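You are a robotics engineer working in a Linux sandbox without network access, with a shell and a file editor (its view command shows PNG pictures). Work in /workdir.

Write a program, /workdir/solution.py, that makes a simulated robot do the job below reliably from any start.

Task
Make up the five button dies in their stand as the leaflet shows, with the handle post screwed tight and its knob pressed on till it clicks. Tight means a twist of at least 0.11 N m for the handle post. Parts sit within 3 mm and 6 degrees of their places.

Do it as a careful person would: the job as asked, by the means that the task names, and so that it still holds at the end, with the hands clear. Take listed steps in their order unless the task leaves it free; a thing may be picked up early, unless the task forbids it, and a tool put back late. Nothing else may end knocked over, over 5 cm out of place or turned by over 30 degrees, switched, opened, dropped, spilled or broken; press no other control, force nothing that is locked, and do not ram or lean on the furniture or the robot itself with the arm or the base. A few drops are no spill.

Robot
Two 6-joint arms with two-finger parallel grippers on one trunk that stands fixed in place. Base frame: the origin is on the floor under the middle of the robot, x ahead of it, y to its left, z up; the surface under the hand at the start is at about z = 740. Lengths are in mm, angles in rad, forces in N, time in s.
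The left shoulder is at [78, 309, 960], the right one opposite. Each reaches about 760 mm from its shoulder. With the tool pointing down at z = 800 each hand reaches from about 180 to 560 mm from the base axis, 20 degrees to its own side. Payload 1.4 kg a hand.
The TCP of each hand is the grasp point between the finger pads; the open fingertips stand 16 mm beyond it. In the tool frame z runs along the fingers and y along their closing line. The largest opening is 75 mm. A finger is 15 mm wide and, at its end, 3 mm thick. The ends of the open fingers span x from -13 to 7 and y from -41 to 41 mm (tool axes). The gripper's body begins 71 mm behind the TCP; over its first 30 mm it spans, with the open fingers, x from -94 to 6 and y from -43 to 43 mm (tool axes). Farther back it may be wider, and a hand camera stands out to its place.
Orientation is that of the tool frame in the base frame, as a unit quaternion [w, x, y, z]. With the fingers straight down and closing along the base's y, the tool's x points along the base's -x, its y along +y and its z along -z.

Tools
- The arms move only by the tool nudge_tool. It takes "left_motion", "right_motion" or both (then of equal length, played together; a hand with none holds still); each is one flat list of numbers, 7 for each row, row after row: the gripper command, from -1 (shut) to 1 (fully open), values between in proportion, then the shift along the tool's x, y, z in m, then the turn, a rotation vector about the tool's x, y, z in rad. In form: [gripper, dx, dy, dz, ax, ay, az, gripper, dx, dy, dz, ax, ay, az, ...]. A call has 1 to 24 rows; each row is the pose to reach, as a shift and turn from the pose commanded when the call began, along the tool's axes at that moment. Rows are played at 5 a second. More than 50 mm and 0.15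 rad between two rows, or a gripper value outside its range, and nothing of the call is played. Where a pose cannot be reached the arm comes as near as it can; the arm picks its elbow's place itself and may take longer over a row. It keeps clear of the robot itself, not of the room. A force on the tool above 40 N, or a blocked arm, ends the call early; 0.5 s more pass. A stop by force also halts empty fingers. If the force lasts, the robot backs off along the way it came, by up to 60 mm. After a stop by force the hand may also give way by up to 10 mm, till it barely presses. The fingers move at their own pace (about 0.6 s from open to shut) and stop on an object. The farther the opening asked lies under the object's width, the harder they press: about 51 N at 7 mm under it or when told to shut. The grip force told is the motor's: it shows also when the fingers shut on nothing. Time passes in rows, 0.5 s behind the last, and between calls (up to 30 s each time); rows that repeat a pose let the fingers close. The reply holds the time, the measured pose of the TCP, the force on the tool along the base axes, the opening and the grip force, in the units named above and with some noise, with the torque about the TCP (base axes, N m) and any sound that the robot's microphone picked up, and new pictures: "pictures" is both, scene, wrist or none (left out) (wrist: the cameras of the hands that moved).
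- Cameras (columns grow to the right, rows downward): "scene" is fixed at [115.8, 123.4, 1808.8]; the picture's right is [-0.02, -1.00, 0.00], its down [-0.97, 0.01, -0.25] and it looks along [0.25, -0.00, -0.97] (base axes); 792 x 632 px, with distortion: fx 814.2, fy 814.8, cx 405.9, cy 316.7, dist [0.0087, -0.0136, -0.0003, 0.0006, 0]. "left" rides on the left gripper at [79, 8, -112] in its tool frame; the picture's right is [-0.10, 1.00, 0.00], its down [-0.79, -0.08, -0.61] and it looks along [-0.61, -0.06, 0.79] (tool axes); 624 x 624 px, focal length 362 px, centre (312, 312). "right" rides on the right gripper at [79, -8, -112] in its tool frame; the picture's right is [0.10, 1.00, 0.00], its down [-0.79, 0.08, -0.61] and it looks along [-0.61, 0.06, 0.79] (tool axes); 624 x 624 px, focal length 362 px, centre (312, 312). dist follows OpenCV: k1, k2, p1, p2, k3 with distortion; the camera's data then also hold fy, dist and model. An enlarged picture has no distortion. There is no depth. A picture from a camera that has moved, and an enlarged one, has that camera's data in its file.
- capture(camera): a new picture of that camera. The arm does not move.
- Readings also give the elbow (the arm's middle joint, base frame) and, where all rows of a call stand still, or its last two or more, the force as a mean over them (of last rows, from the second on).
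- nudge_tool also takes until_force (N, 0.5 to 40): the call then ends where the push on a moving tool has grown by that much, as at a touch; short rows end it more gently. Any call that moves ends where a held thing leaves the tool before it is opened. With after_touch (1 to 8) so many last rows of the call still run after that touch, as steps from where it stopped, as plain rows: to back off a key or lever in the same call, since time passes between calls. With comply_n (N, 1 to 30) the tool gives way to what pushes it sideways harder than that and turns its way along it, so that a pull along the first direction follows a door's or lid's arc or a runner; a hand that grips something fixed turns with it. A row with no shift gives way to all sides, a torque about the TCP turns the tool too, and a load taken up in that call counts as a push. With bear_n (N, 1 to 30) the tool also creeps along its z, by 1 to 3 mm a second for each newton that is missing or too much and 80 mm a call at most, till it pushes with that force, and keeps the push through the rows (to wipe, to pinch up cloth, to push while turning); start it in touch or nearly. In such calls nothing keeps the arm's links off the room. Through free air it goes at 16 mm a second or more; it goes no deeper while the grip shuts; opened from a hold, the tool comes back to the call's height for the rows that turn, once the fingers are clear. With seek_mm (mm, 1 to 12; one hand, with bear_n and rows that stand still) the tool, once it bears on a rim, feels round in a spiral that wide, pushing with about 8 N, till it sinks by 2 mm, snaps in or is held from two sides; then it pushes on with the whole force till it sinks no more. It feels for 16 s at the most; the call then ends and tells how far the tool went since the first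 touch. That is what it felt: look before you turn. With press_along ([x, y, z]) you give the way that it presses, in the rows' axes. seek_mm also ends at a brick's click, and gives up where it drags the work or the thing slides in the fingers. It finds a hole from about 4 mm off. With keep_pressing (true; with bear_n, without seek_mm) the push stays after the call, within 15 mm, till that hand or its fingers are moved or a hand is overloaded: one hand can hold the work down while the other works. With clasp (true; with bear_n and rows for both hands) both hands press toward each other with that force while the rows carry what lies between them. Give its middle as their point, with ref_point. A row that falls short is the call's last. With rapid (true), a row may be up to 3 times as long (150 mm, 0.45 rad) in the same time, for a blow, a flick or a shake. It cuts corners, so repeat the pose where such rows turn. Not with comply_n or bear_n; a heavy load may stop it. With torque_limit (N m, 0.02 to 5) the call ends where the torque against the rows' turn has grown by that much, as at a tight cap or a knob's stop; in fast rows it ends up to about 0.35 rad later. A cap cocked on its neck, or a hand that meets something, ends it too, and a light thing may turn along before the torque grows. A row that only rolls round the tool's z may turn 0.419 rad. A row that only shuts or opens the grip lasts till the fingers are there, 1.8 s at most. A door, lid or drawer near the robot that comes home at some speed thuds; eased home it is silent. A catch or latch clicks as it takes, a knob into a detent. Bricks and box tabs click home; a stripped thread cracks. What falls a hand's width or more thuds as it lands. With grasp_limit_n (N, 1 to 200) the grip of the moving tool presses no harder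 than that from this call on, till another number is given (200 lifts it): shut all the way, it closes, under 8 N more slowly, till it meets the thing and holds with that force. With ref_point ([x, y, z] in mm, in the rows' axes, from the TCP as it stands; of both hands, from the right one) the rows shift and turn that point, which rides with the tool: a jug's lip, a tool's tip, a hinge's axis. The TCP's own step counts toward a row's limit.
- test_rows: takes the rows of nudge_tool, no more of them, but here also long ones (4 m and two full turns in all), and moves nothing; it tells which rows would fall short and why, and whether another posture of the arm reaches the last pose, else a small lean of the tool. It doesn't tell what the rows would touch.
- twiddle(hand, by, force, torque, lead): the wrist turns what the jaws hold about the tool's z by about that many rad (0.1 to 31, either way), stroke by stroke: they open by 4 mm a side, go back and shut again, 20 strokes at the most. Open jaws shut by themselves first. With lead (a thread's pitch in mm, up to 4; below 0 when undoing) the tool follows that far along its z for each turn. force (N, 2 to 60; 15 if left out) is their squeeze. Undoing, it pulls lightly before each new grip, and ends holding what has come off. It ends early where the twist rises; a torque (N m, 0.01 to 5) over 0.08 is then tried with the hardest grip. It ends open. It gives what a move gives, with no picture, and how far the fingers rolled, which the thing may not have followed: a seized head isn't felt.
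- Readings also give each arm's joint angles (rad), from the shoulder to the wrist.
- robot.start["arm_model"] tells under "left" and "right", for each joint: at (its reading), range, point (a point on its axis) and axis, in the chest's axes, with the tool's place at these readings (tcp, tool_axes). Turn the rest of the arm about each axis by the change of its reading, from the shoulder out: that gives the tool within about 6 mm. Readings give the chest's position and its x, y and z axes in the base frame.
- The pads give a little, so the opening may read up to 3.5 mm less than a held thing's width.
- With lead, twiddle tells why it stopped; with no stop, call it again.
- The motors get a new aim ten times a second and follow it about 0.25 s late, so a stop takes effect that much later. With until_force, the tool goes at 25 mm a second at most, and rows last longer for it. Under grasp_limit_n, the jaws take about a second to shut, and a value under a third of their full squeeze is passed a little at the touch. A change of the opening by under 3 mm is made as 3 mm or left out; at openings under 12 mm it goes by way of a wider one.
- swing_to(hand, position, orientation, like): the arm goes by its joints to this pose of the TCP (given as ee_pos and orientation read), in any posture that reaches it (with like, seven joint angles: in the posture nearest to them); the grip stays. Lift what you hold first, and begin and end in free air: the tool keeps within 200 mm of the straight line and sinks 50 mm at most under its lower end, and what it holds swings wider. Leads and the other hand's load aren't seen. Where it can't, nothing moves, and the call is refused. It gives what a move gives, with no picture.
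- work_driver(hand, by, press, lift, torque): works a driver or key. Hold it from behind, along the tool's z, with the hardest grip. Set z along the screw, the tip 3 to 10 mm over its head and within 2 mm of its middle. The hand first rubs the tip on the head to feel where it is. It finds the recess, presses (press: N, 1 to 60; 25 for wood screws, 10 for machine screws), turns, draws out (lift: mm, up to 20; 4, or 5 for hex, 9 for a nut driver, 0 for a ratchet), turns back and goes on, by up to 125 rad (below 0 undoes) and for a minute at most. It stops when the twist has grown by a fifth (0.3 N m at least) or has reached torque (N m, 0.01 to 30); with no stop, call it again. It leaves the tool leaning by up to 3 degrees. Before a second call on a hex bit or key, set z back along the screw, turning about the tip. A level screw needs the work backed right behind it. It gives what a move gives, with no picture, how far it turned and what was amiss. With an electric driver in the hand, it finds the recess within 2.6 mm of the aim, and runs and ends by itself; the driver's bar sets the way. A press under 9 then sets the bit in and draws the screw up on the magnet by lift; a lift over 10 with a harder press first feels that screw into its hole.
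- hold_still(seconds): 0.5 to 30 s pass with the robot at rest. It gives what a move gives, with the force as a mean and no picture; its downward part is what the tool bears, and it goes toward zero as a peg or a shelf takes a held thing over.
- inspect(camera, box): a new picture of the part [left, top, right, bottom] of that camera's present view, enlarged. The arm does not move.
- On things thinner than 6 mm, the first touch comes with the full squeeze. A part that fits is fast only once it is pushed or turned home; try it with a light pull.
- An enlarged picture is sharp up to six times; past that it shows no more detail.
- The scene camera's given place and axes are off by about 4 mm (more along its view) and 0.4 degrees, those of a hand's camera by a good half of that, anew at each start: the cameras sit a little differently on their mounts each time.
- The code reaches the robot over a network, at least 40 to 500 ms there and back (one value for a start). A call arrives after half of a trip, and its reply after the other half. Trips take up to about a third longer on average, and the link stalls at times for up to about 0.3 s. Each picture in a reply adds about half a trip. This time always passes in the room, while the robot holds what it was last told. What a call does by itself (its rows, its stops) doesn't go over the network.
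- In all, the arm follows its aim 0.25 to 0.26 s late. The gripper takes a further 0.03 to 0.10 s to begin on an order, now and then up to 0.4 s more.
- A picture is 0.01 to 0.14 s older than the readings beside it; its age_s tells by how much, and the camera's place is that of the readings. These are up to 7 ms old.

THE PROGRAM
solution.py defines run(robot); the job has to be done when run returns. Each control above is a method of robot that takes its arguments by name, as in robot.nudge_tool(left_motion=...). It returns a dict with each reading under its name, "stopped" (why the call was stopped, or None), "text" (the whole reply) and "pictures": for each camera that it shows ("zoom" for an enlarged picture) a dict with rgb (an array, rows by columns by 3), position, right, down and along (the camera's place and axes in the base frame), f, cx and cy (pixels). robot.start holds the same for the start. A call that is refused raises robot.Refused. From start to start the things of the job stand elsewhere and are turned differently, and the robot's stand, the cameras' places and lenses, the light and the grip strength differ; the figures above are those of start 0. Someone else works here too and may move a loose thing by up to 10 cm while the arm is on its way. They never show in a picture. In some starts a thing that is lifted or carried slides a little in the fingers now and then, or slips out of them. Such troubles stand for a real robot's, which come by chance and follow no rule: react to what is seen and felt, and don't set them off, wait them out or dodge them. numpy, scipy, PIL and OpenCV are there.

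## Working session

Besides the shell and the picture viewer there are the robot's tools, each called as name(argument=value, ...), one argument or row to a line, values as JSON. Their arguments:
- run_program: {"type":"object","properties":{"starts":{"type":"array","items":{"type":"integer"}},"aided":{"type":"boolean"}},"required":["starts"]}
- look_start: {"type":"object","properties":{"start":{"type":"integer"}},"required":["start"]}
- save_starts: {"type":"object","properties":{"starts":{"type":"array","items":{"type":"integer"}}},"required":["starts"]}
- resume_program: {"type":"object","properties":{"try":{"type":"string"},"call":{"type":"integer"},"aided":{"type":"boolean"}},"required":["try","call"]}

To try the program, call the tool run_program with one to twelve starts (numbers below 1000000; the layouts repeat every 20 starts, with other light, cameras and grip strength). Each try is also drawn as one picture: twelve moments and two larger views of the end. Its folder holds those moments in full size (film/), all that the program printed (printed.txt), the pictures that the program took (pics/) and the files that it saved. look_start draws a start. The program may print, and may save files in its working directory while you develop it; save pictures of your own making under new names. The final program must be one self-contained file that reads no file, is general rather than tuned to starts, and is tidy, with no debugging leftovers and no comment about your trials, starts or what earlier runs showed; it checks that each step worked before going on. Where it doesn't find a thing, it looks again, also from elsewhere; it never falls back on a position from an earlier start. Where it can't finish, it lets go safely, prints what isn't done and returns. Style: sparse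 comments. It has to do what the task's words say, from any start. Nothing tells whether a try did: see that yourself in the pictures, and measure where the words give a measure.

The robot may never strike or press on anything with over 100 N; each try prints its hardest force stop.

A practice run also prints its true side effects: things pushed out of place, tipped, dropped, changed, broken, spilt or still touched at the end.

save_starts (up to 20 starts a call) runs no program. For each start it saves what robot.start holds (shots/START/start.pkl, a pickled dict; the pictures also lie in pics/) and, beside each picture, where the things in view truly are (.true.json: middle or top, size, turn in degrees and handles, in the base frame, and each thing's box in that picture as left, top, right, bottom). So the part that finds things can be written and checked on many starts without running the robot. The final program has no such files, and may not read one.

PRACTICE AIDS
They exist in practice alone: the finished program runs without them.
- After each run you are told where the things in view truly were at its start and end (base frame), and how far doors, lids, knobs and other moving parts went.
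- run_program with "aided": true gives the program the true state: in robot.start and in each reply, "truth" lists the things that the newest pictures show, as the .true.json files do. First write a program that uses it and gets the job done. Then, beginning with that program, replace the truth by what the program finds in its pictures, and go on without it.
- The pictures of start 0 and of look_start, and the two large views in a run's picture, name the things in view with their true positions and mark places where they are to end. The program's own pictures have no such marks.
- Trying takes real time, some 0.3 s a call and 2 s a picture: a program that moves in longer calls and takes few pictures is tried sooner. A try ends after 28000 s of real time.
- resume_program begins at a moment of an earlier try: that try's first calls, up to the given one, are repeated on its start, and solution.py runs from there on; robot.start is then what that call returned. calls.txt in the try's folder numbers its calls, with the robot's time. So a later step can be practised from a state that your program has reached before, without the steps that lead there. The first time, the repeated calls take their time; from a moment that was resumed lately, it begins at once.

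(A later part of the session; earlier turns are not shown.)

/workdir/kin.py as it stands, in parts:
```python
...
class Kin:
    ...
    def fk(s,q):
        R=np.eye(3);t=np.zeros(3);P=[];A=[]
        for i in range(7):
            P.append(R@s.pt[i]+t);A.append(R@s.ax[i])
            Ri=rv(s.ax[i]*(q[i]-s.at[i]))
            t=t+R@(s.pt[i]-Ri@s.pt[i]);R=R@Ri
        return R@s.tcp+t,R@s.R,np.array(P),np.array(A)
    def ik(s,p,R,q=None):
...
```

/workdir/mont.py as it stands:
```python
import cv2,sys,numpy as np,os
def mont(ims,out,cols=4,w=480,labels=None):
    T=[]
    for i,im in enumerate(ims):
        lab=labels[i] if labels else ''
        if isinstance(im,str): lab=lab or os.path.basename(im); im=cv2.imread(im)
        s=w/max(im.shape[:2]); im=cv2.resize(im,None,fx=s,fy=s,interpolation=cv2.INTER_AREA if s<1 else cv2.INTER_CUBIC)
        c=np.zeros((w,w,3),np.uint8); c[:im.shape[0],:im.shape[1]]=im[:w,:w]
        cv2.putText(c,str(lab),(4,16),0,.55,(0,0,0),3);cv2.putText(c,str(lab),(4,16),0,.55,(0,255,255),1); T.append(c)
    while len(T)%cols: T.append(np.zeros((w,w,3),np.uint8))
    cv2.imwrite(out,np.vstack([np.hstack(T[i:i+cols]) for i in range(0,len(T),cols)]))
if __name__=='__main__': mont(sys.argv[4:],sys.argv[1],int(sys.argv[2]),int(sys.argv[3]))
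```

View /workdir/v/a.png

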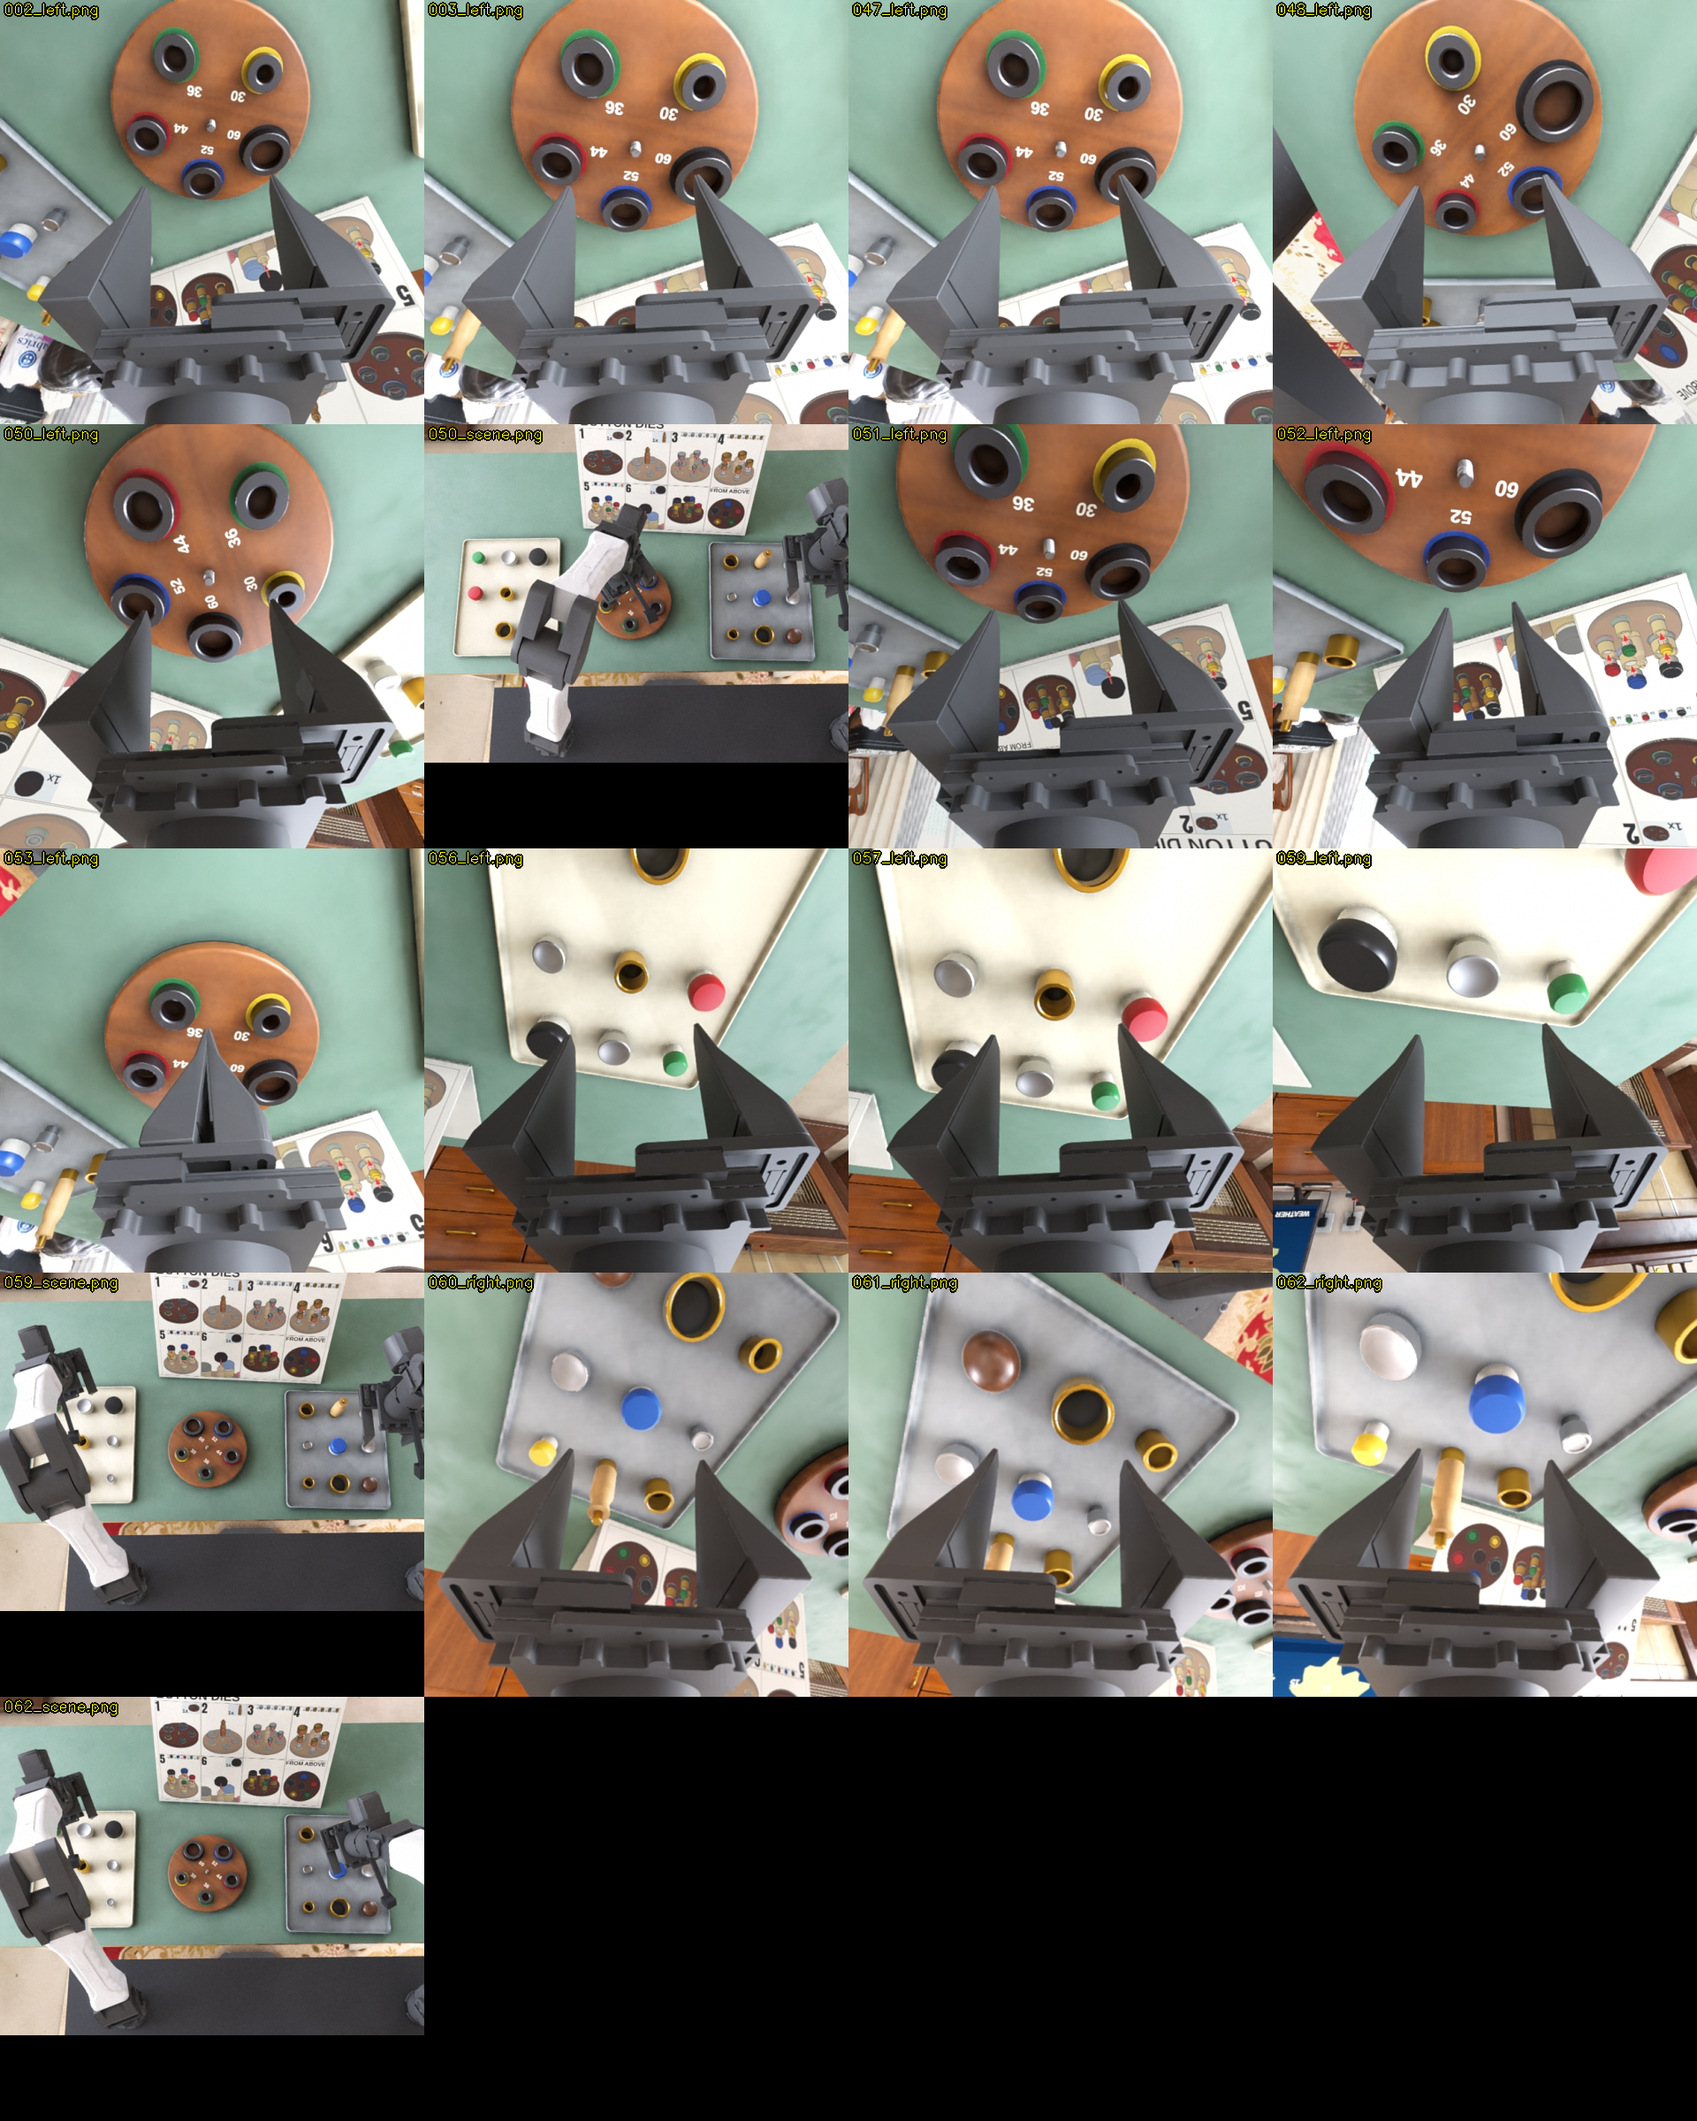

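```bash
cd /workdir; python3 -c "
from kin import *
np.set_printoptions(suppress=True,linewidth=200)
st=pickle.load(open('shots/0/start.pkl','rb'))
K={s:Kin(st,s) for s in('left','right')}
L=pickle.load(open('runs/004_start0/log.pkl','rb'))
qp=None
for s,p,R,r in L:
    qm=np.array(r[s+'_joint angles']); qc,ok=K[s].ik(p,R,qm)
    pf=K[s].fk(qm)[0]
    i=[0,1,3,4,5,6]
    print(((qc-qp)[i]*1000).round().astype(int) if qp is not None else '',((qm-qc)[i]*1000).round().astype(int),(pf-r[s+'_ee_pos']).round(1)); qp=qc
for i in range(20):
    s=pickle.load(open(f'shots/{i}/start.pkl','rb'))
    o=[]
    for h in('left','right'):
        p=s['pictures'][h];q=s[h+'_orientation'];R=Rot.from_quat([q[1],q[2],q[3],q[0]]).as_matrix()
        o+=[p['f'],p['cx'],p['cy'],p.get('dist'),p['rgb'].shape[:2],(R.T@(p['position']-s[h+'_ee_pos'])).round(1),(R.T@p['along']).round(3)]
    print(i,*o,s['pictures']['scene'].get('model'),s['pictures']['scene'].get('dist'))
"
```

```text
 [ 1 -4  2 -2  2  5] [-0.  -0.1  0.2]
[ 952  406 -275 -131    0  516] [  2 -17  32 -19  -7   0] [ 0.3  0.2 -0. ]
[   0   70  139 -210    0    0] [  1 -12  10  -5  -5  -2] [ 0.3 -0.5  0.2]
[-1  3 -5  2  0 -1] [  0 -10  14  -5  -5  -1] [-0.3 -0.  -0.4]
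[-1  3 -5  2  0 -1] [  1 -12  13  -7  -5   1] [ 0.5 -0.1 -0.2]
[-1  3 -5  2  0 -1] [  0 -12  11  -7  -5  -1] [ 0.3 -0.2  0.7]
[ -2   6 -10   4   0  -2] [  1  -5  12 -12  -4  -1] [ 0.1  0.2 -0.3]
[ -2   6 -10   4   0  -2] [  0 -10  13 -13  -4  -1] [ 0.4 -0.2  0.2]
[ 1 -3  5 -2  0  1] [ -1  -7   8 -12  -4  -2] [ 0.4 -0.2  0.1]
[ 1 -3  5 -2  0  1] [ -2  -4   3 -10  -4  -3] [0.6 0.  0.1]
[ 2 -6 10 -4  0  2] [ 0  1  4 -8 -5 -5] [ 0.3 -0.2 -0.3]
[ 2 -6 10 -4  0  2] [-4  8  1 -4 -4 -7] [ 0.1  0.5 -0.4]
[ 2 -6 10 -4  0  2] [-4  5  2 -2 -5 -8] [ 0.4  0.3 -0.1]
[ 2 -6 10 -4  0  2] [ -4   9  -3   0  -5 -10] [-0.1 -0.1 -0. ]
[-2 -2  3 -1  0 -2] [-4  6 -1  1 -5 -8] [0.2 0.1 0.1]
[-2 -2  2 -1  0 -2] [-2  7 -3  2 -4 -3] [ 0.1 -0.3  0.2]
[-5 -3  5 -2  0 -5] [ 1 10 -4  3 -4 -1] [-0.4  0.1 -0.5]
[-5 -3  5 -2  0 -5] [ 2  9 -4  5 -4  2] [-0.1  0.4 -0.1]
[ 2  2 -2  1  0  2] [ 0  7 -2  4 -4  1] [-0.1  0.2 -0.1]
[ 2  2 -2  1  0  2] [ 0  6 -1  4 -4 -1] [0.2 0.  0. ]
[ 5  3 -5  2  0  5] [-2  3  4  2 -4 -5] [ 0.1 -0.   0. ]
[ 5  3 -5  2  0  5] [-2  0  8 -1 -4 -6] [-0.1 -0.4 -0.1]
[ 5  3 -5  2  0  5] [-2 -3  6 -2 -4 -6] [-0.2 -0.1  0. ]
[ 0 -2 -2  3  0  0] [ 1 -1  2 -5 -4 -3] [ 0.4 -0.3 -0.2]
[ 0 -2 -2  3  0  0] [-1  0  4 -8 -4 -3] [ 0.5  0.3 -0.2]
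[ 0 -3 -4  7  0  0] [-1  3  7 -9 -4 -3] [ 0.   0.2 -0.2]
[ 0 -3 -4  7  0  0] [ -1   3  11 -11  -4  -3] [-0.  -0.   0.2]
[ 0 -3 -4  7  0  0] [ -1   6   8 -11  -4  -3] [ 0.4 -0.1  0.3]
[ 0 -3 -4  7  0  0] [ -2   7  11 -11  -4  -3] [-0.1  0.3 -0. ]
[ 0 -3 -4  7  0  0] [ -1   3  13 -10  -4  -3] [-0.5  0.3 -0. ]
[ 0  3  4 -7  0  0] [-1  0  7 -6 -4 -3] [ 0.1 -0.2  0.5]
[ 0  3  4 -7  0  0] [-1 -3  3  1 -4 -3] [ 0.  -0.2  0.5]
[ 0  3  4 -7  0  0] [-1 -6 -1  6 -4 -3] [ 0.5 -0.2  0.5]
[ 0  3  4 -7  0  0] [-1 -7  2  3 -4 -3] [-0.   0.3 -0.3]
[ 0  3  4 -7  0  0] [ -2 -10   0   5  -4  -3] [ 0.2 -0.   0.3]
[-8  9 -6 -3  0 -8] [  1 -12   9   2  -4   2] [-0.2 -0.  -0.3]
[ 102  -66  106  -40    0 -945] [ 0  5  2 -2  0  3] [-0.1 -0.2 -0.2]
[-203   -7   10   -4    0 1892] [ 1  2  6  2  2 -8] [-0.6  0.5 -0.2]
[ 105 -214  312 -446   10 -944] [-3  1  5 -1  4  2] [-0.2 -0.4  0. ]
[  -2  185 -224   39   -1   -1] [ -4  -6   7 -11   2   1] [ 0.2 -0.2  0.1]
[ -5 -87 135 302 -10  -3] [-3  1 -2 -2  2 -5] [-0.   0.3 -0.4]
[   0  -86 -102  188    0    0] [ -6  13  -8   3   2 -10] [-0.2  0.3 -0.2]
[-874  276 -405  130    0  -89] [ -1 -13   2   7   2  -3] [-0.  -0.2  0.1]
[   0   63  106 -169    0    0] [ 0 -6 -4  9  2 -3] [-0.5  0.2 -0.6]
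[  75   -1    0 -348    3   75] [-5 -2 -8 10 -3 -8] [0.  0.5 0. ]
[ 707 -192   12  529   -3   10] [ 0  2  5 -2  0  4] [ 0.  -0.4 -0.2]
[  85 -152  473 -322    0   85] [  4  16 -13   5  -4   2] [0.2 0.1 0.2]
[ -88  -39   50 -360    6  -89] [ 9 10 -3  1  4  6] [-0.1  0.2 -0.1]
0 361.5 312.0 312.0 None (624, 624) [  80.     8.4 -111.1] [-0.61  -0.061  0.79 ] 361.5 312.0 312.0 None (624, 624) [  79.3   -8.6 -112.1] [-0.608  0.06   0.791] radial [ 0.0087 -0.0136 -0.0003  0.0006  0.    ]
1 361.5 312.0 312.0 None (624, 624) [  79.9    8.6 -111.4] [-0.608 -0.062  0.791] 361.5 312.0 312.0 None (624, 624) [  79.5   -8.2 -111.9] [-0.609  0.059  0.791] radial [ 0.0087 -0.0136 -0.0003  0.0006  0.    ]
2 361.5 312.0 312.0 None (624, 624) [  79.9    8.1 -111. ] [-0.609 -0.058  0.791] 361.5 312.0 312.0 None (624, 624) [  79.4   -8.  -112.1] [-0.609  0.06   0.791] radial [ 0.0087 -0.0136 -0.0003  0.0006  0.    ]
3 361.5 312.0 312.0 None (624, 624) [  80.     8.3 -110.8] [-0.61  -0.061  0.79 ] 361.5 312.0 312.0 None (624, 624) [  79.4   -8.2 -112.2] [-0.609  0.061  0.791] radial [ 0.0087 -0.0136 -0.0003  0.0006  0.    ]
4 361.5 312.0 312.0 None (624, 624) [  80.     8.4 -111. ] [-0.609 -0.059  0.791] 361.5 312.0 312.0 None (624, 624) [  79.5   -8.4 -112.3] [-0.608  0.06   0.792] radial [ 0.0087 -0.0136 -0.0003  0.0006  0.    ]
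5 361.5 312.0 312.0 None (624, 624) [  80.2    8.5 -110.8] [-0.609 -0.059  0.791] 361.5 312.0 312.0 None (624, 624) [  79.6   -8.5 -112. ] [-0.608  0.062  0.792] radial [ 0.0087 -0.0136 -0.0003  0.0006  0.    ]
6 361.5 312.0 312.0 None (624, 624) [  80.1    8.2 -111.1] [-0.611 -0.058  0.79 ] 361.5 312.0 312.0 None (624, 624) [  79.5   -8.5 -112. ] [-0.61   0.061  0.79 ] radial [ 0.0087 -0.0136 -0.0003  0.0006  0.    ]
7 361.5 312.0 312.0 None (624, 624) [  80.     8.3 -111. ] [-0.611 -0.061  0.79 ] 361.5 312.0 312.0 None (624, 624) [  79.4   -8.3 -112.4] [-0.609  0.058  0.791] radial [ 0.0087 -0.0136 -0.0003  0.0006  0.    ]
8 361.5 312.0 312.0 None (624, 624) [  79.8    8.  -110.9] [-0.607 -0.057  0.793] 361.5 312.0 312.0 None (624, 624) [  79.6   -8.1 -112.4] [-0.607  0.061  0.792] radial [ 0.0087 -0.0136 -0.0003  0.0006  0.    ]
9 361.5 312.0 312.0 None (624, 624) [  79.8    8.2 -110.9] [-0.61  -0.059  0.79 ] 361.5 312.0 312.0 None (624, 624) [  79.5   -8.5 -112.2] [-0.609  0.06   0.791] radial [ 0.0087 -0.0136 -0.0003  0.0006  0.    ]
10 361.5 312.0 312.0 None (624, 624) [  80.1    8.3 -111. ] [-0.61 -0.06  0.79] 361.5 312.0 312.0 None (624, 624) [  79.6   -8.3 -111.9] [-0.609  0.061  0.791] radial [ 0.0087 -0.0136 -0.0003  0.0006  0.    ]
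11 361.5 312.0 312.0 None (624, 624) [  79.9    8.8 -111. ] [-0.609 -0.06   0.791] 361.5 312.0 312.0 None (624, 624) [  79.4   -8.3 -112.1] [-0.609  0.061  0.79 ] radial [ 0.0087 -0.0136 -0.0003  0.0006  0.    ]
12 361.5 312.0 312.0 None (624, 624) [  80.3    8.4 -111. ] [-0.61  -0.062  0.79 ] 361.5 312.0 312.0 None (624, 624) [  79.3   -8.4 -112. ] [-0.609  0.059  0.791] radial [ 0.0087 -0.0136 -0.0003  0.0006  0.    ]
13 361.5 312.0 312.0 None (624, 624) [  80.2    8.2 -111. ] [-0.607 -0.06   0.792] 361.5 312.0 312.0 None (624, 624) [  79.7   -8.7 -111.8] [-0.608  0.06   0.791] radial [ 0.0087 -0.0136 -0.0003  0.0006  0.    ]
14 361.5 312.0 312.0 None (624, 624) [  80.3    8.3 -110.9] [-0.611 -0.059  0.79 ] 361.5 312.0 312.0 None (624, 624) [  79.4   -8.1 -112.2] [-0.61  0.06  0.79] radial [ 0.0087 -0.0136 -0.0003  0.0006  0.    ]
15 361.5 312.0 312.0 None (624, 624) [  80.1    8.  -110.7] [-0.61  -0.059  0.79 ] 361.5 312.0 312.0 None (624, 624) [  79.8   -8.1 -112.3] [-0.61   0.058  0.79 ] radial [ 0.0087 -0.0136 -0.0003  0.0006  0.    ]
16 361.5 312.0 312.0 None (624, 624) [  80.     8.4 -110.7] [-0.61 -0.06  0.79] 361.5 312.0 312.0 None (624, 624) [  79.5   -8.1 -112. ] [-0.61   0.059  0.79 ] radial [ 0.0087 -0.0136 -0.0003  0.0006  0.    ]
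17 361.5 312.0 312.0 None (624, 624) [  79.7    8.2 -110.8] [-0.608 -0.061  0.791] 361.5 312.0 312.0 None (624, 624) [  79.4   -7.9 -112.4] [-0.608  0.058  0.792] radial [ 0.0087 -0.0136 -0.0003  0.0006  0.    ]
18 361.5 312.0 312.0 None (624, 624) [  79.7    8.3 -110.6] [-0.609 -0.059  0.791] 361.5 312.0 312.0 None (624, 624) [  79.4   -8.3 -112.2] [-0.608  0.06   0.791] radial [ 0.0087 -0.0136 -0.0003  0.0006  0.    ]
19 361.5 312.0 312.0 None (624, 624) [  80.     8.1 -111. ] [-0.609 -0.058  0.791] 361.5 312.0 312.0 None (624, 624) [  79.2   -8.6 -112. ] [-0.609  0.062  0.791] radial [ 0.0087 -0.0136 -0.0003  0.0006  0.    ]
```

```bash
cd /workdir; python3 -c "
import pickle,numpy as np,cv2
from mont import mont
L=pickle.load(open('runs/004_start0/log.pkl','rb'))
P=[(r['left_finger_gap'],r['pictures']['left']['rgb']) for s,p,R,r in L if 'left' in r['pictures']]
print([g for g,_ in P])
def grid(im,x0,y0,x1,y1,s):
    c=cv2.resize(im[y0:y1,x0:x1,::-1],None,fx=s,fy=s,interpolation=cv2.INTER_CUBIC)
    c=(255*(c/255.)**.7).astype(np.uint8)
    for x in range((x0//20+1)*20,x1,20):
        for y in range((y0//20+1)*20,y1,20): cv2.circle(c,(int((x-x0+.5)*s),int((y-y0+.5)*s)),1,(0,255,255),-1)
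        if x%40==0: cv2.putText(c,str(x),(int((x-x0)*s)-12,12),0,.4,(0,0,255),1)
    for y in range((y0//20+1)*20,y1,20): cv2.putText(c,str(y),(0,int((y-y0)*s)+4),0,.4,(0,0,255),1)
    return c
cv2.imwrite('v/a.png',np.vstack([grid(P[i][1],30,240,610,580,2.2) for i in (5,6)]+[grid(P[7][1],30,240,610,500,2.2)]))
"
```

```text
[75.0, 75.0, 75.0, 75.0, 75.0, 75.0, 38.0, 0.0, 74.8, 74.8, 74.8]
```

View /workdir/v/a.png

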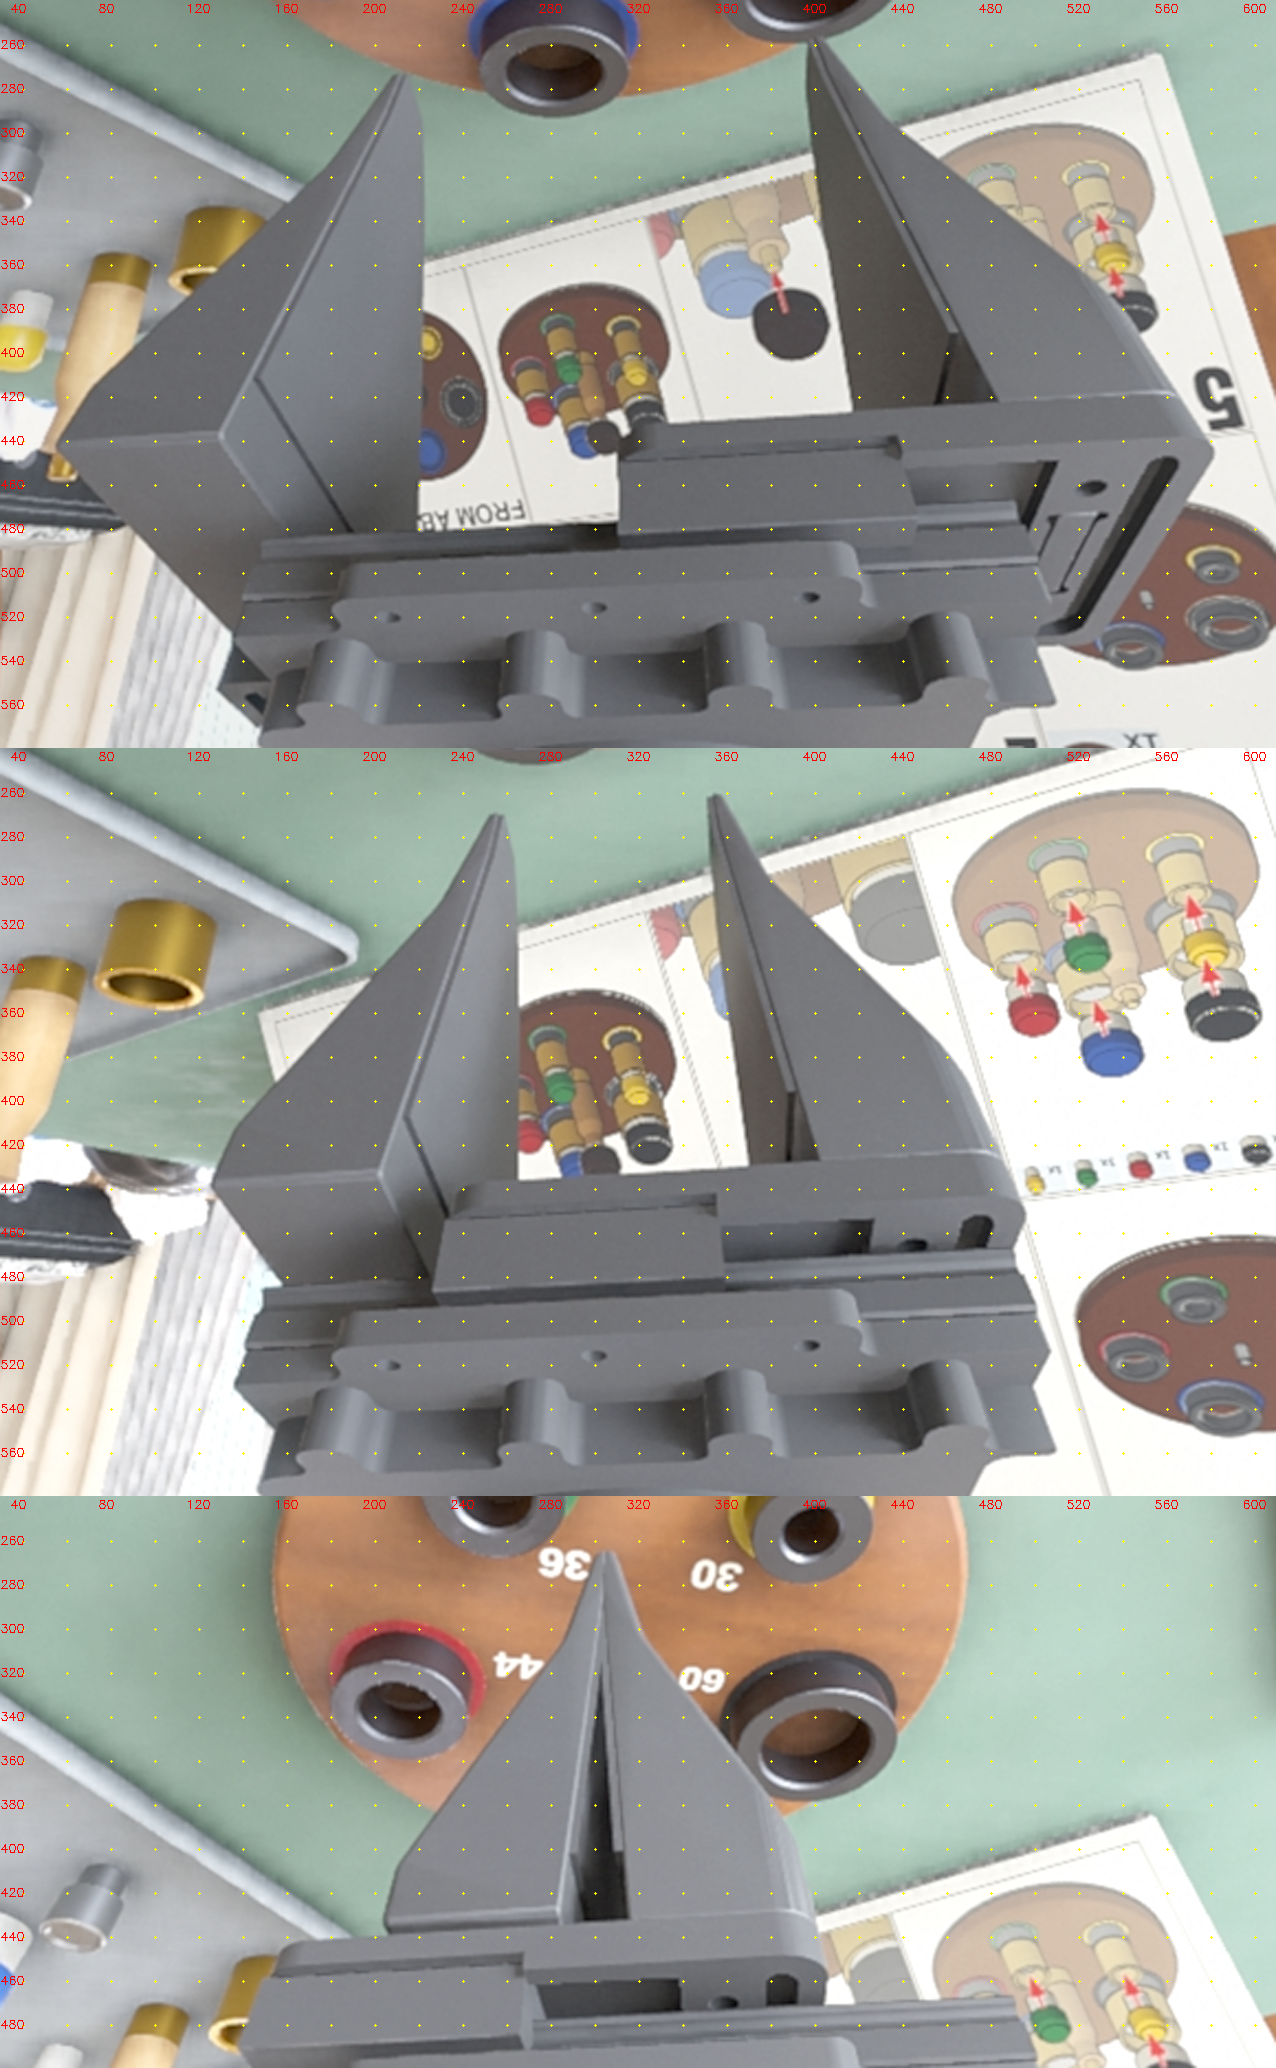

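```bash
cd /workdir; python3 -c "
import pickle,numpy as np,cv2
from scipy.spatial.transform import Rotation as Rot
np.set_printoptions(suppress=True,linewidth=200)
M={}
for h in('left','right'):
    T=[];Rs=[]
    for i in range(20):
        s=pickle.load(open(f'shots/{i}/start.pkl','rb'))
        p=s['pictures'][h];q=s[h+'_orientation'];R=Rot.from_quat([q[1],q[2],q[3],q[0]]).as_matrix()
        T.append(R.T@(p['position']-s[h+'_ee_pos']));Rs.append(R.T@np.c_[p['right'],p['down'],p['along']])
    r=Rot.from_matrix(Rs).mean();M[h]=(np.mean(T,0),r.as_matrix());print(h,M[h][0].round(2),r.as_rotvec().round(4),r.as_matrix().round(4))
t,R=M['left']
def tri(px,sg):
    A=np.zeros((3,3));b=np.zeros(3)
    for (u,v),g in zip(px,(75,38,0)):
        d=R@np.array([(u+.5-312)/361.5,(v+.5-312)/361.5,1]);d/=np.linalg.norm(d)
        o=t-np.array([0,sg*g/2,0]);Q=np.eye(3)-np.outer(d,d);A+=Q;b+=Q@o
    return np.linalg.solve(A,b).round(1)
for n,px,sg in [('tip',[(212,273),(255.5,270),(302,265.5)],-1),('inbase',[(130,437),(203,432),(284,428.5)],-1),('outbase',[(56,441),(126,438),(205,433)],-1),('kink',[(72,416),(135,414),(210,409)],-1),('kink2',[(180,317),(228,314),(284,307)],-1),('pad',[(147,411),(215,407),(289,402)],-1),('rtip',[(400,256),(354,260.5),(307,265)],1),('rpad',[(465,391),(391,395),(313,400)],1),('rout',[(582,445),(496,451),(405,455)],1)]:
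    print(n,tri(px,sg))
for u,v in [(220,290),(222,320),(221,400),(220,478)]:
    d=R@np.array([(u+.5-312)/361.5,(v+.5-312)/361.5,1]);print((t+d*(-37.5-t[1])/d[1]).round(1))
ims=[]
for h in('left','right'):
  for i in range(10):
    s=pickle.load(open(f'shots/{i}/start.pkl','rb'))
    ims.append(s['pictures'][h]['rgb'][240:340,170:450,::-1])
cv2.imwrite('v/a.png',cv2.resize(np.hstack([np.vstack(ims[k:k+5]) for k in range(0,20,5)]),None,fx=1.5,fy=1.5))
"
```

```text
left [  80.      8.31 -110.94] [-0.4964 -0.5475  1.6013] [[-0.0972 -0.787  -0.6093]
 [ 0.9953 -0.0768 -0.0596]
 [ 0.0002 -0.6122  0.7907]]
right [  79.47   -8.3  -112.12] [-0.5335 -0.4833  1.415 ] [[ 0.0981 -0.7872 -0.6089]
 [ 0.9952  0.0775  0.0601]
 [-0.0001 -0.6119  0.791 ]]
tip [ 5.3 -3.  17.1]
inbase [  7.4  -5.4 -60.6]
outbase [  7.  -24.6 -60.4]
kink [  6.  -25.6 -52.5]
kink2 [  4.8  -9.  -10.5]
pad [  6.1  -4.8 -52.1]
rtip [ 5.6 -0.8 17.1]
rpad [  7.    1.7 -52.6]
rout [  4.8  21.7 -67.4]
[ -0.3 -37.5  12.5]
[ -9.8 -37.5   4.6]
[-28.7 -37.5 -21.3]
[-45.1 -37.5 -43.8]
```

View /workdir/v/a.png

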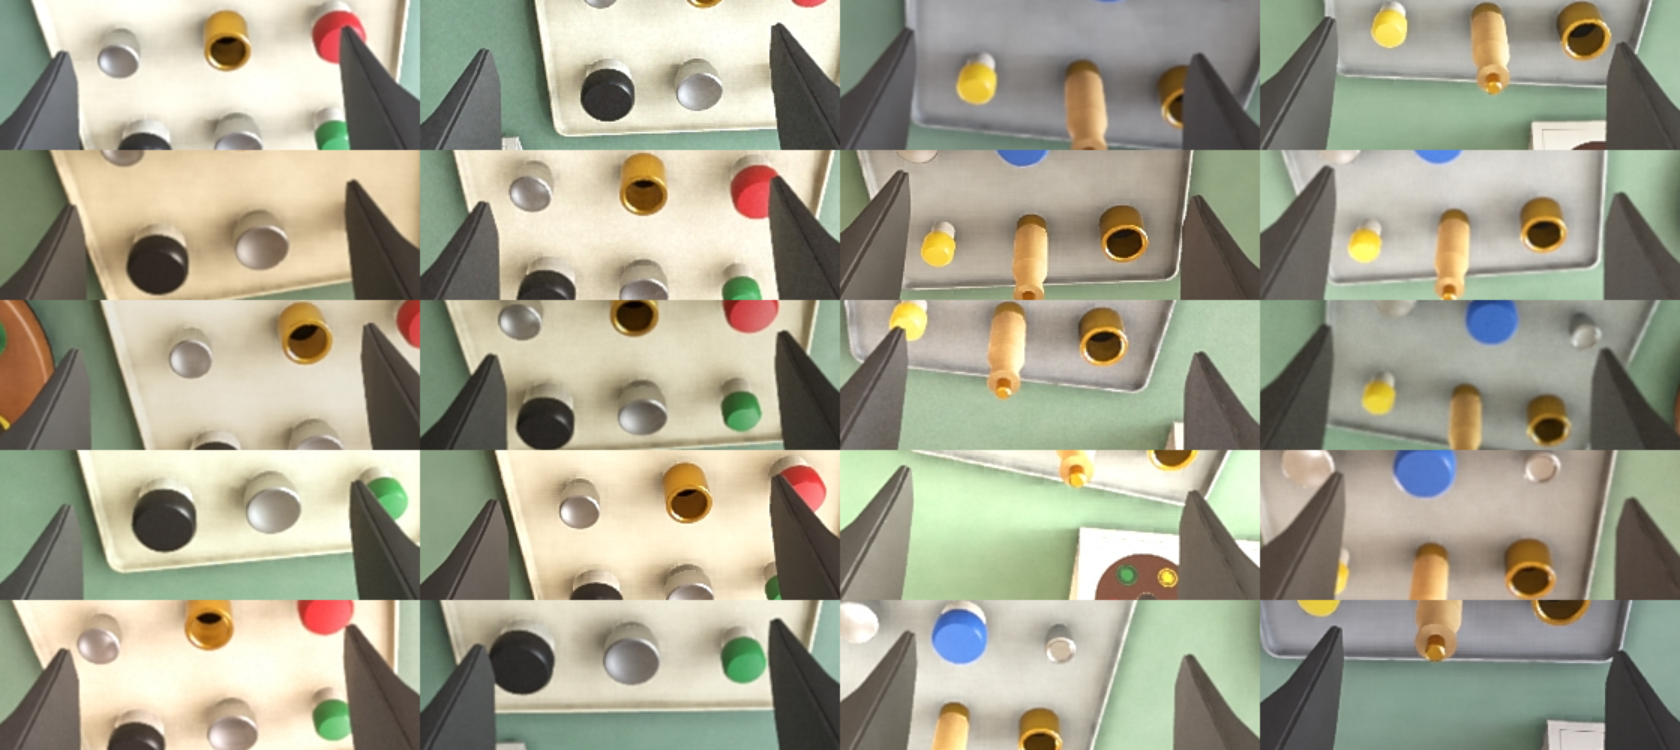

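```bash
mkdir -p /workdir/src; cd /workdir; cat > src/a_core.py <<'E'
import itertools

import cv2
import numpy as np
from scipy.spatial.transform import Rotation

UP = np.array([0.0, 0.0, 1.0])
DEG = np.pi / 180


def rot(v):
    return cv2.Rodrigues(np.asarray(v, float))[0]


def rotvec(R):
    return Rotation.from_matrix(R).as_rotvec()


def unit(v):
    return v / (np.linalg.norm(v, axis=-1, keepdims=True) + 1e-12)


def wrap(a):
    return (a + np.pi) % (2 * np.pi) - np.pi


def polar(r, a, z=0.0):
    return np.stack(np.broadcast_arrays(r * np.cos(a), r * np.sin(a), z), -1).astype(float)


def frame_of(axis):
    """The least rotation that takes the vertical onto this axis."""
    w = np.cross(UP, axis)
    s = np.linalg.norm(w)
    return rot(w / s * np.arctan2(s, axis[2])) if s > 1e-9 else np.diag([1.0, np.sign(axis[2]), np.sign(axis[2])])


class Pose:
    def __init__(self, p, R=None):
        self.p = np.array(p, float)
        self.R = np.eye(3) if R is None else np.array(R, float)

    def __matmul__(self, other):
        return Pose(self.p + self.R @ other.p, self.R @ other.R)

    def __call__(self, points):
        return np.asarray(points, float) @ self.R.T + self.p

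    def inv(self):
        return Pose(-self.R.T @ self.p, self.R.T)

    def moved(self, d, about=None):
        """Shifted by d[:3] and, if given, turned by d[3:] about a point."""
        d = np.asarray(d, float)
        Q = rot(d[3:]) if len(d) == 6 else np.eye(3)
        c = self.p if about is None else about
        return Pose(c + Q @ (self.p - c) + d[:3], Q @ self.R)

    def minus(self, other):
        return np.r_[self.p - other.p, rotvec(self.R @ other.R.T)]


class Picture:
    """An image with its lens; `pose` has the camera's right, down and along as axes."""

    def __init__(self, data):
        self.rgb = np.asarray(data["rgb"], np.float32)
        self.h, self.w = self.rgb.shape[:2]
        self.f = float(data["f"])
        self.focal = np.array([self.f, data.get("fy") or self.f])
        self.centre = np.array([data["cx"], data["cy"]]) - 0.5
        self.dist = data.get("dist")
        axes = np.c_[data["right"], data["down"], data["along"]]
        self.pose = Pose(data["position"], Rotation.from_matrix(axes).as_matrix())
        self.blocked = np.zeros((self.h, self.w), np.uint8)
        self.cache = {}

    def project(self, points, pose=None):
        pose = pose or self.pose
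        q = (points - pose.p) @ pose.R
        xy = q[..., :2] / np.maximum(q[..., 2:], 5.0)
        if self.dist is not None:
            k1, k2, p1, p2 = self.dist[:4]
            x, y = xy[..., 0], xy[..., 1]
            r2 = np.minimum(x * x + y * y, 1.0)
            k = 1 + r2 * (k1 + k2 * r2)
            xy = np.stack([x * k + 2 * p1 * x * y + p2 * (r2 + 2 * x * x),
                           y * k + 2 * p2 * x * y + p1 * (r2 + 2 * y * y)], -1)
        return xy * self.focal + self.centre

    def slope(self, points, normals, pose=None):
        """Pixels moved along each image normal for a millimetre that the point moves."""
        pose = pose or self.pose
        q = (points - pose.p) @ pose.R
        along = -(normals * q[:, :2]).sum(1) / q[:, 2]
        return (np.c_[normals, along] * (self.f / q[:, 2:])) @ pose.R.T

    def on_plane(self, uv, z):
        xy = (np.asarray(uv, float) - self.centre) / self.focal
        d = np.concatenate([xy, np.ones_like(xy[..., :1])], -1) @ self.pose.R.T
        return self.pose.p + d * (z - self.pose.p[2]) / np.minimum(d[..., 2:], -1e-3)

    def free(self, uv, margin=3):
        u, v = np.rint(np.clip(uv[..., 0], -9, 1e4)).astype(int), np.rint(np.clip(uv[..., 1], -9, 1e4)).astype(int)
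        ok = (u >= margin) & (u < self.w - margin) & (v >= margin) & (v < self.h - margin)
        return ok & (self.blocked[np.clip(v, 0, self.h - 1), np.clip(u, 0, self.w - 1)] == 0)

    @staticmethod
    def sample(image, uv):
        grid = uv.reshape(-1, uv.shape[-2], 2).astype(np.float32)
        out = cv2.remap(image, grid, None, cv2.INTER_LINEAR, borderMode=cv2.BORDER_REPLICATE)
        return out.reshape(uv.shape[:-1] + image.shape[2:])

    def gradients(self, blur):
        """Colour gradients as the relative height of a step edge; hue counts more than shade."""
        if blur not in self.cache:
            smooth = cv2.GaussianBlur(self.rgb, (0, 0), blur)
            grey = smooth.mean(2, keepdims=True)
            mixed = 0.58 * grey + 1.5 * (smooth - grey)
            scale = np.hypot(blur, 1.0) * 2.5 / 8 / (cv2.GaussianBlur(grey, (0, 0), 2 * blur + 1)[..., None] + 35)
            self.cache[blur] = [cv2.Sobel(mixed, cv2.CV_32F, dx, 1 - dx) * scale for dx in (1, 0)]
        return self.cache[blur]

    def edges(self, uv, normals, reach):
        """For each point: offset along its normal to the likeliest edge within reach, and its quality."""
        blur = 0.8 if reach <= 4.5 else 1.4 if reach <= 10 else 2.2
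        step = 0.6 * blur
        t = np.arange(-np.ceil(reach / step) - 1, np.ceil(reach / step) + 2) * step
        grid = uv[:, None] + t[None, :, None] * normals[:, None]
        gx, gy = (self.sample(g, grid) for g in self.gradients(blur))
        nx, ny = normals[:, :1, None], normals[:, 1:, None]
        across = np.linalg.norm(gx * nx + gy * ny, axis=2)
        aligned = np.maximum(across - 1.5 * np.linalg.norm(gy * nx - gx * ny, axis=2), 0)
        a, b, c = across[:, :-2], across[:, 1:-1], across[:, 2:]
        quality = aligned[:, 1:-1] ** 2 / (aligned[:, 1:-1] ** 2 + 0.09 ** 2) * ((b > a) & (b >= c))
        offset = t[1:-1] + step * np.clip(0.5 * (a - c) / np.minimum(a - 2 * b + c, -1e-9), -1, 1)
        best = np.argmax(quality * b ** 0.3 * np.exp(-(offset / reach) ** 2), 1)
        rows = np.arange(len(uv))
        return offset[rows, best], quality[rows, best]

    def edge_maps(self, spread):
        """Edge evidence in eight directions, widened by `spread` pixels."""
        if ("maps", spread) not in self.cache:
            gx, gy = self.gradients(0.8 if spread < 3 else 1.4)
            xx, yy, xy = (gx * gx).sum(2), (gy * gy).sum(2), (gx * gy).sum(2)
            angle = 0.5 * np.arctan2(2 * xy, xx - yy)
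            power = np.hypot(xx - yy, 2 * xy)
            strength = power / (power + 0.12 ** 2)
            disc = cv2.getStructuringElement(cv2.MORPH_ELLIPSE, (spread | 1, spread | 1))
            maps = [strength * np.maximum(np.cos(2 * angle - k * np.pi / 4), 0) ** 3 for k in range(8)]
            maps = [cv2.GaussianBlur(cv2.dilate(m.astype(np.float32), disc), (0, 0), 0.5 * spread) for m in maps]
            self.cache["maps", spread] = np.stack(maps)
        return self.cache["maps", spread]

    def edge_score(self, uv, normals, spread):
        k = np.rint(np.arctan2(normals[..., 1], normals[..., 0]) * 8 / np.pi).astype(int) % 8
        u = np.rint(np.clip(uv[..., 0], 0, self.w - 1)).astype(int)
        v = np.rint(np.clip(uv[..., 1], 0, self.h - 1)).astype(int)
        return self.edge_maps(spread)[k, v, u]
E
cat > cal1.py <<'E'
import sys; sys.path.insert(0,'src')
from a_core import *
import pickle
from mont import mont
np.set_printoptions(suppress=True,linewidth=200,precision=2)
# circles: [cx,cy,r,z] in the stand frame
D=np.array([38.1,33.02,27.94,22.86,19.05])
def circles(par):
    C=[]
    for i in range(5):
        c=polar(par['R'][i],par['A'][i])
        C+= [(c,par['ring'][i],par['top'][0]),(c,par['od'][i],par['sock'][0]),(c,par['cham'][i],par['sock'][0]),(c,par['bore'][i],par['sock'][0]-par['cd'][0]),(c,par['od'][i],par['top'][0]),(c,par['bore'][i],par['top'][0])]
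    C+=[(np.zeros(3),par['stud'][0],par['stud'][1])]
    return C
def pts(par,n=48):
    a=np.arange(n)*2*np.pi/n
    P=np.concatenate([c+polar(r,a,z) for c,r,z in circles(par)])
    T=np.concatenate([polar(1,a+np.pi/2) for _ in circles(par)])
    return P,T
def hidden(P,C,par):
    h=np.zeros(len(P),bool)
    for i in range(5):
        c=polar(par['R'][i],par['A'][i])
        d=C-P; t0=np.clip((par['top'][0]+.3-P[:,2])/d[:,2],0,1); t1=np.clip((par['sock'][0]-.3-P[:,2])/d[:,2],0,1)
        a=(P+d*t0[:,None]-c)[:,:2]; b=(P+d*t1[:,None]-c)[:,:2]
        s=np.clip(-(a*(b-a)).sum(1)/(((b-a)**2).sum(1)+1e-9),0,1)
        dmin=np.linalg.norm(a+s[:,None]*(b-a),axis=1); dmax=np.maximum(np.linalg.norm(a,axis=1),np.linalg.norm(b,axis=1))
        h|=(t1>t0)&(dmin<par['od'][i]-.3)&(dmax>par['cham'][i]+.2)
    return h
par=dict(R=np.full(5,65.),A=-np.arange(5)*72*DEG,ring=D/2+8,od=D/2+4.8,cham=D/2-1.5,bore=D/2-2.8,top=np.array([20.]),sock=np.array([32.]),cd=np.array([1.2]),stud=np.array([3.6,38]))
def feats(pic,cam,par):
    P,T=pts(par); uv=pic.project(P,cam); t=unit(pic.project(P+.1*T,cam)-uv); n=np.c_[t[:,1],-t[:,0]]
    ok=pic.free(uv)&~hidden(P,cam.p,par)
    return P,uv,n,ok
def draw(pic,cam,par,s=2):
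    im=cv2.resize(pic.rgb[:,:,::-1].astype(np.uint8),None,fx=s,fy=s,interpolation=cv2.INTER_CUBIC)
    P,uv,n,ok=feats(pic,cam,par)
    for u in uv[ok]: cv2.circle(im,tuple(np.rint(((u+.5)*s-.5)*16).astype(int)),14,(0,255,0),-1,cv2.LINE_AA,4)
    return im
def coarse(pic,cam,par,W=60):
    P,uv,n,ok=feats(pic,cam,par); uv=uv[ok][::2];n=n[ok][::2];P=P[ok][::2]; c=uv.mean(0)
    g=np.stack(np.meshgrid(*[np.arange(-W,W+1,3)]*2),-1).reshape(-1,2); best=(-1,)
    for a in np.arange(-6,7,2)*DEG:
      for s in (.94,.97,1,1.03,1.06):
        Q=rot([0,0,a])[:2,:2]; u=(uv-c)@Q.T*s+c
        sc=pic.edge_score(u[None]+g[:,None],(n@Q.T)[None],3).mean(1); i=sc.argmax()
        if sc[i]>best[0]: best=(sc[i],u+g[i])
    u=best[1]
    for it in range(4):
        r=(u-pic.project(P,cam)).T.ravel(); N=np.repeat(np.eye(2),len(P),0); PP=np.r_[P,P]; G=pic.slope(PP,N,cam)
        J=-np.c_[G,np.cross(PP-cam.p,G)]; cam=cam.moved(np.linalg.solve(J.T@J+np.diag([1]*3+[1e4]*3),J.T@r))
    return cam
def refine(pic,cam,par,reaches=(8,6,4,3,2,2)):
    for w in reaches:
      for it in range(2):
        P,uv,n,ok=feats(pic,cam,par); P,uv,n=P[ok],uv[ok],n[ok]
        r,q=pic.edges(uv,n,w); G=pic.slope(P,n,cam); J=-np.c_[G,np.cross(P-cam.p,G)]; d=np.zeros(6)
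        for k in range(5):
            W=q/(1+((r-J@d)/(w/3))**2); d=np.linalg.solve(J.T@(J*W[:,None])+np.diag([.01]*3+[100]*3),J.T@(W*r))
        cam=cam.moved(d)
    return cam,np.average(np.abs(r-J@d),weights=W),q.mean()
if __name__=='__main__':
    L=pickle.load(open('runs/004_start0/log.pkl','rb'))
    S=Pose([375,142,740],rot([0,0,32*DEG]))
    ims=[]
    for s,p,R,r in [x for x in L if 'left' in x[3]['pictures']][:7]:
        pic=Picture(r['pictures']['left']); cam0=S.inv()@pic.pose
        cam=coarse(pic,cam0,par); cam,e,q=refine(pic,cam,par)
        d=(S@cam).minus(pic.pose); print(d[:3],d[3:]/DEG,e,q); ims.append(draw(pic,cam,par)[:700,200:1000])
    mont(ims[:6],'v/a.png',3,640)
E
python3 cal1.py
```

```text
[-5.91  3.84 -3.59] [-0.24 -2.51 -0.63] 0.5209231969286096 0.8721833054499382
[-4.79  2.65 -2.96] [ 0.06 -1.86 -1.04] 0.4748436080966284 0.7827117809343456
[-4.84  2.12 -3.02] [ 0.05 -1.94 -1.08] 0.4838622666106255 0.7889716712779796
[-1.1   4.05 -1.26] [-0.79 -1.98 -0.54] 0.5164649895139558 0.8044979580305189
[-9.08 -0.58 -4.28] [ 0.56 -2.41 -1.17] 0.5321412673284972 0.7901036322078533
[-4.71  4.32 -3.13] [ 0.37 -1.84 -0.53] 0.3794358096156531 0.755423750489586
[-6.83 -1.61 -3.43] [ 1.28 -2.56  0.05] 0.4442036599773411 0.7104331480781031
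```

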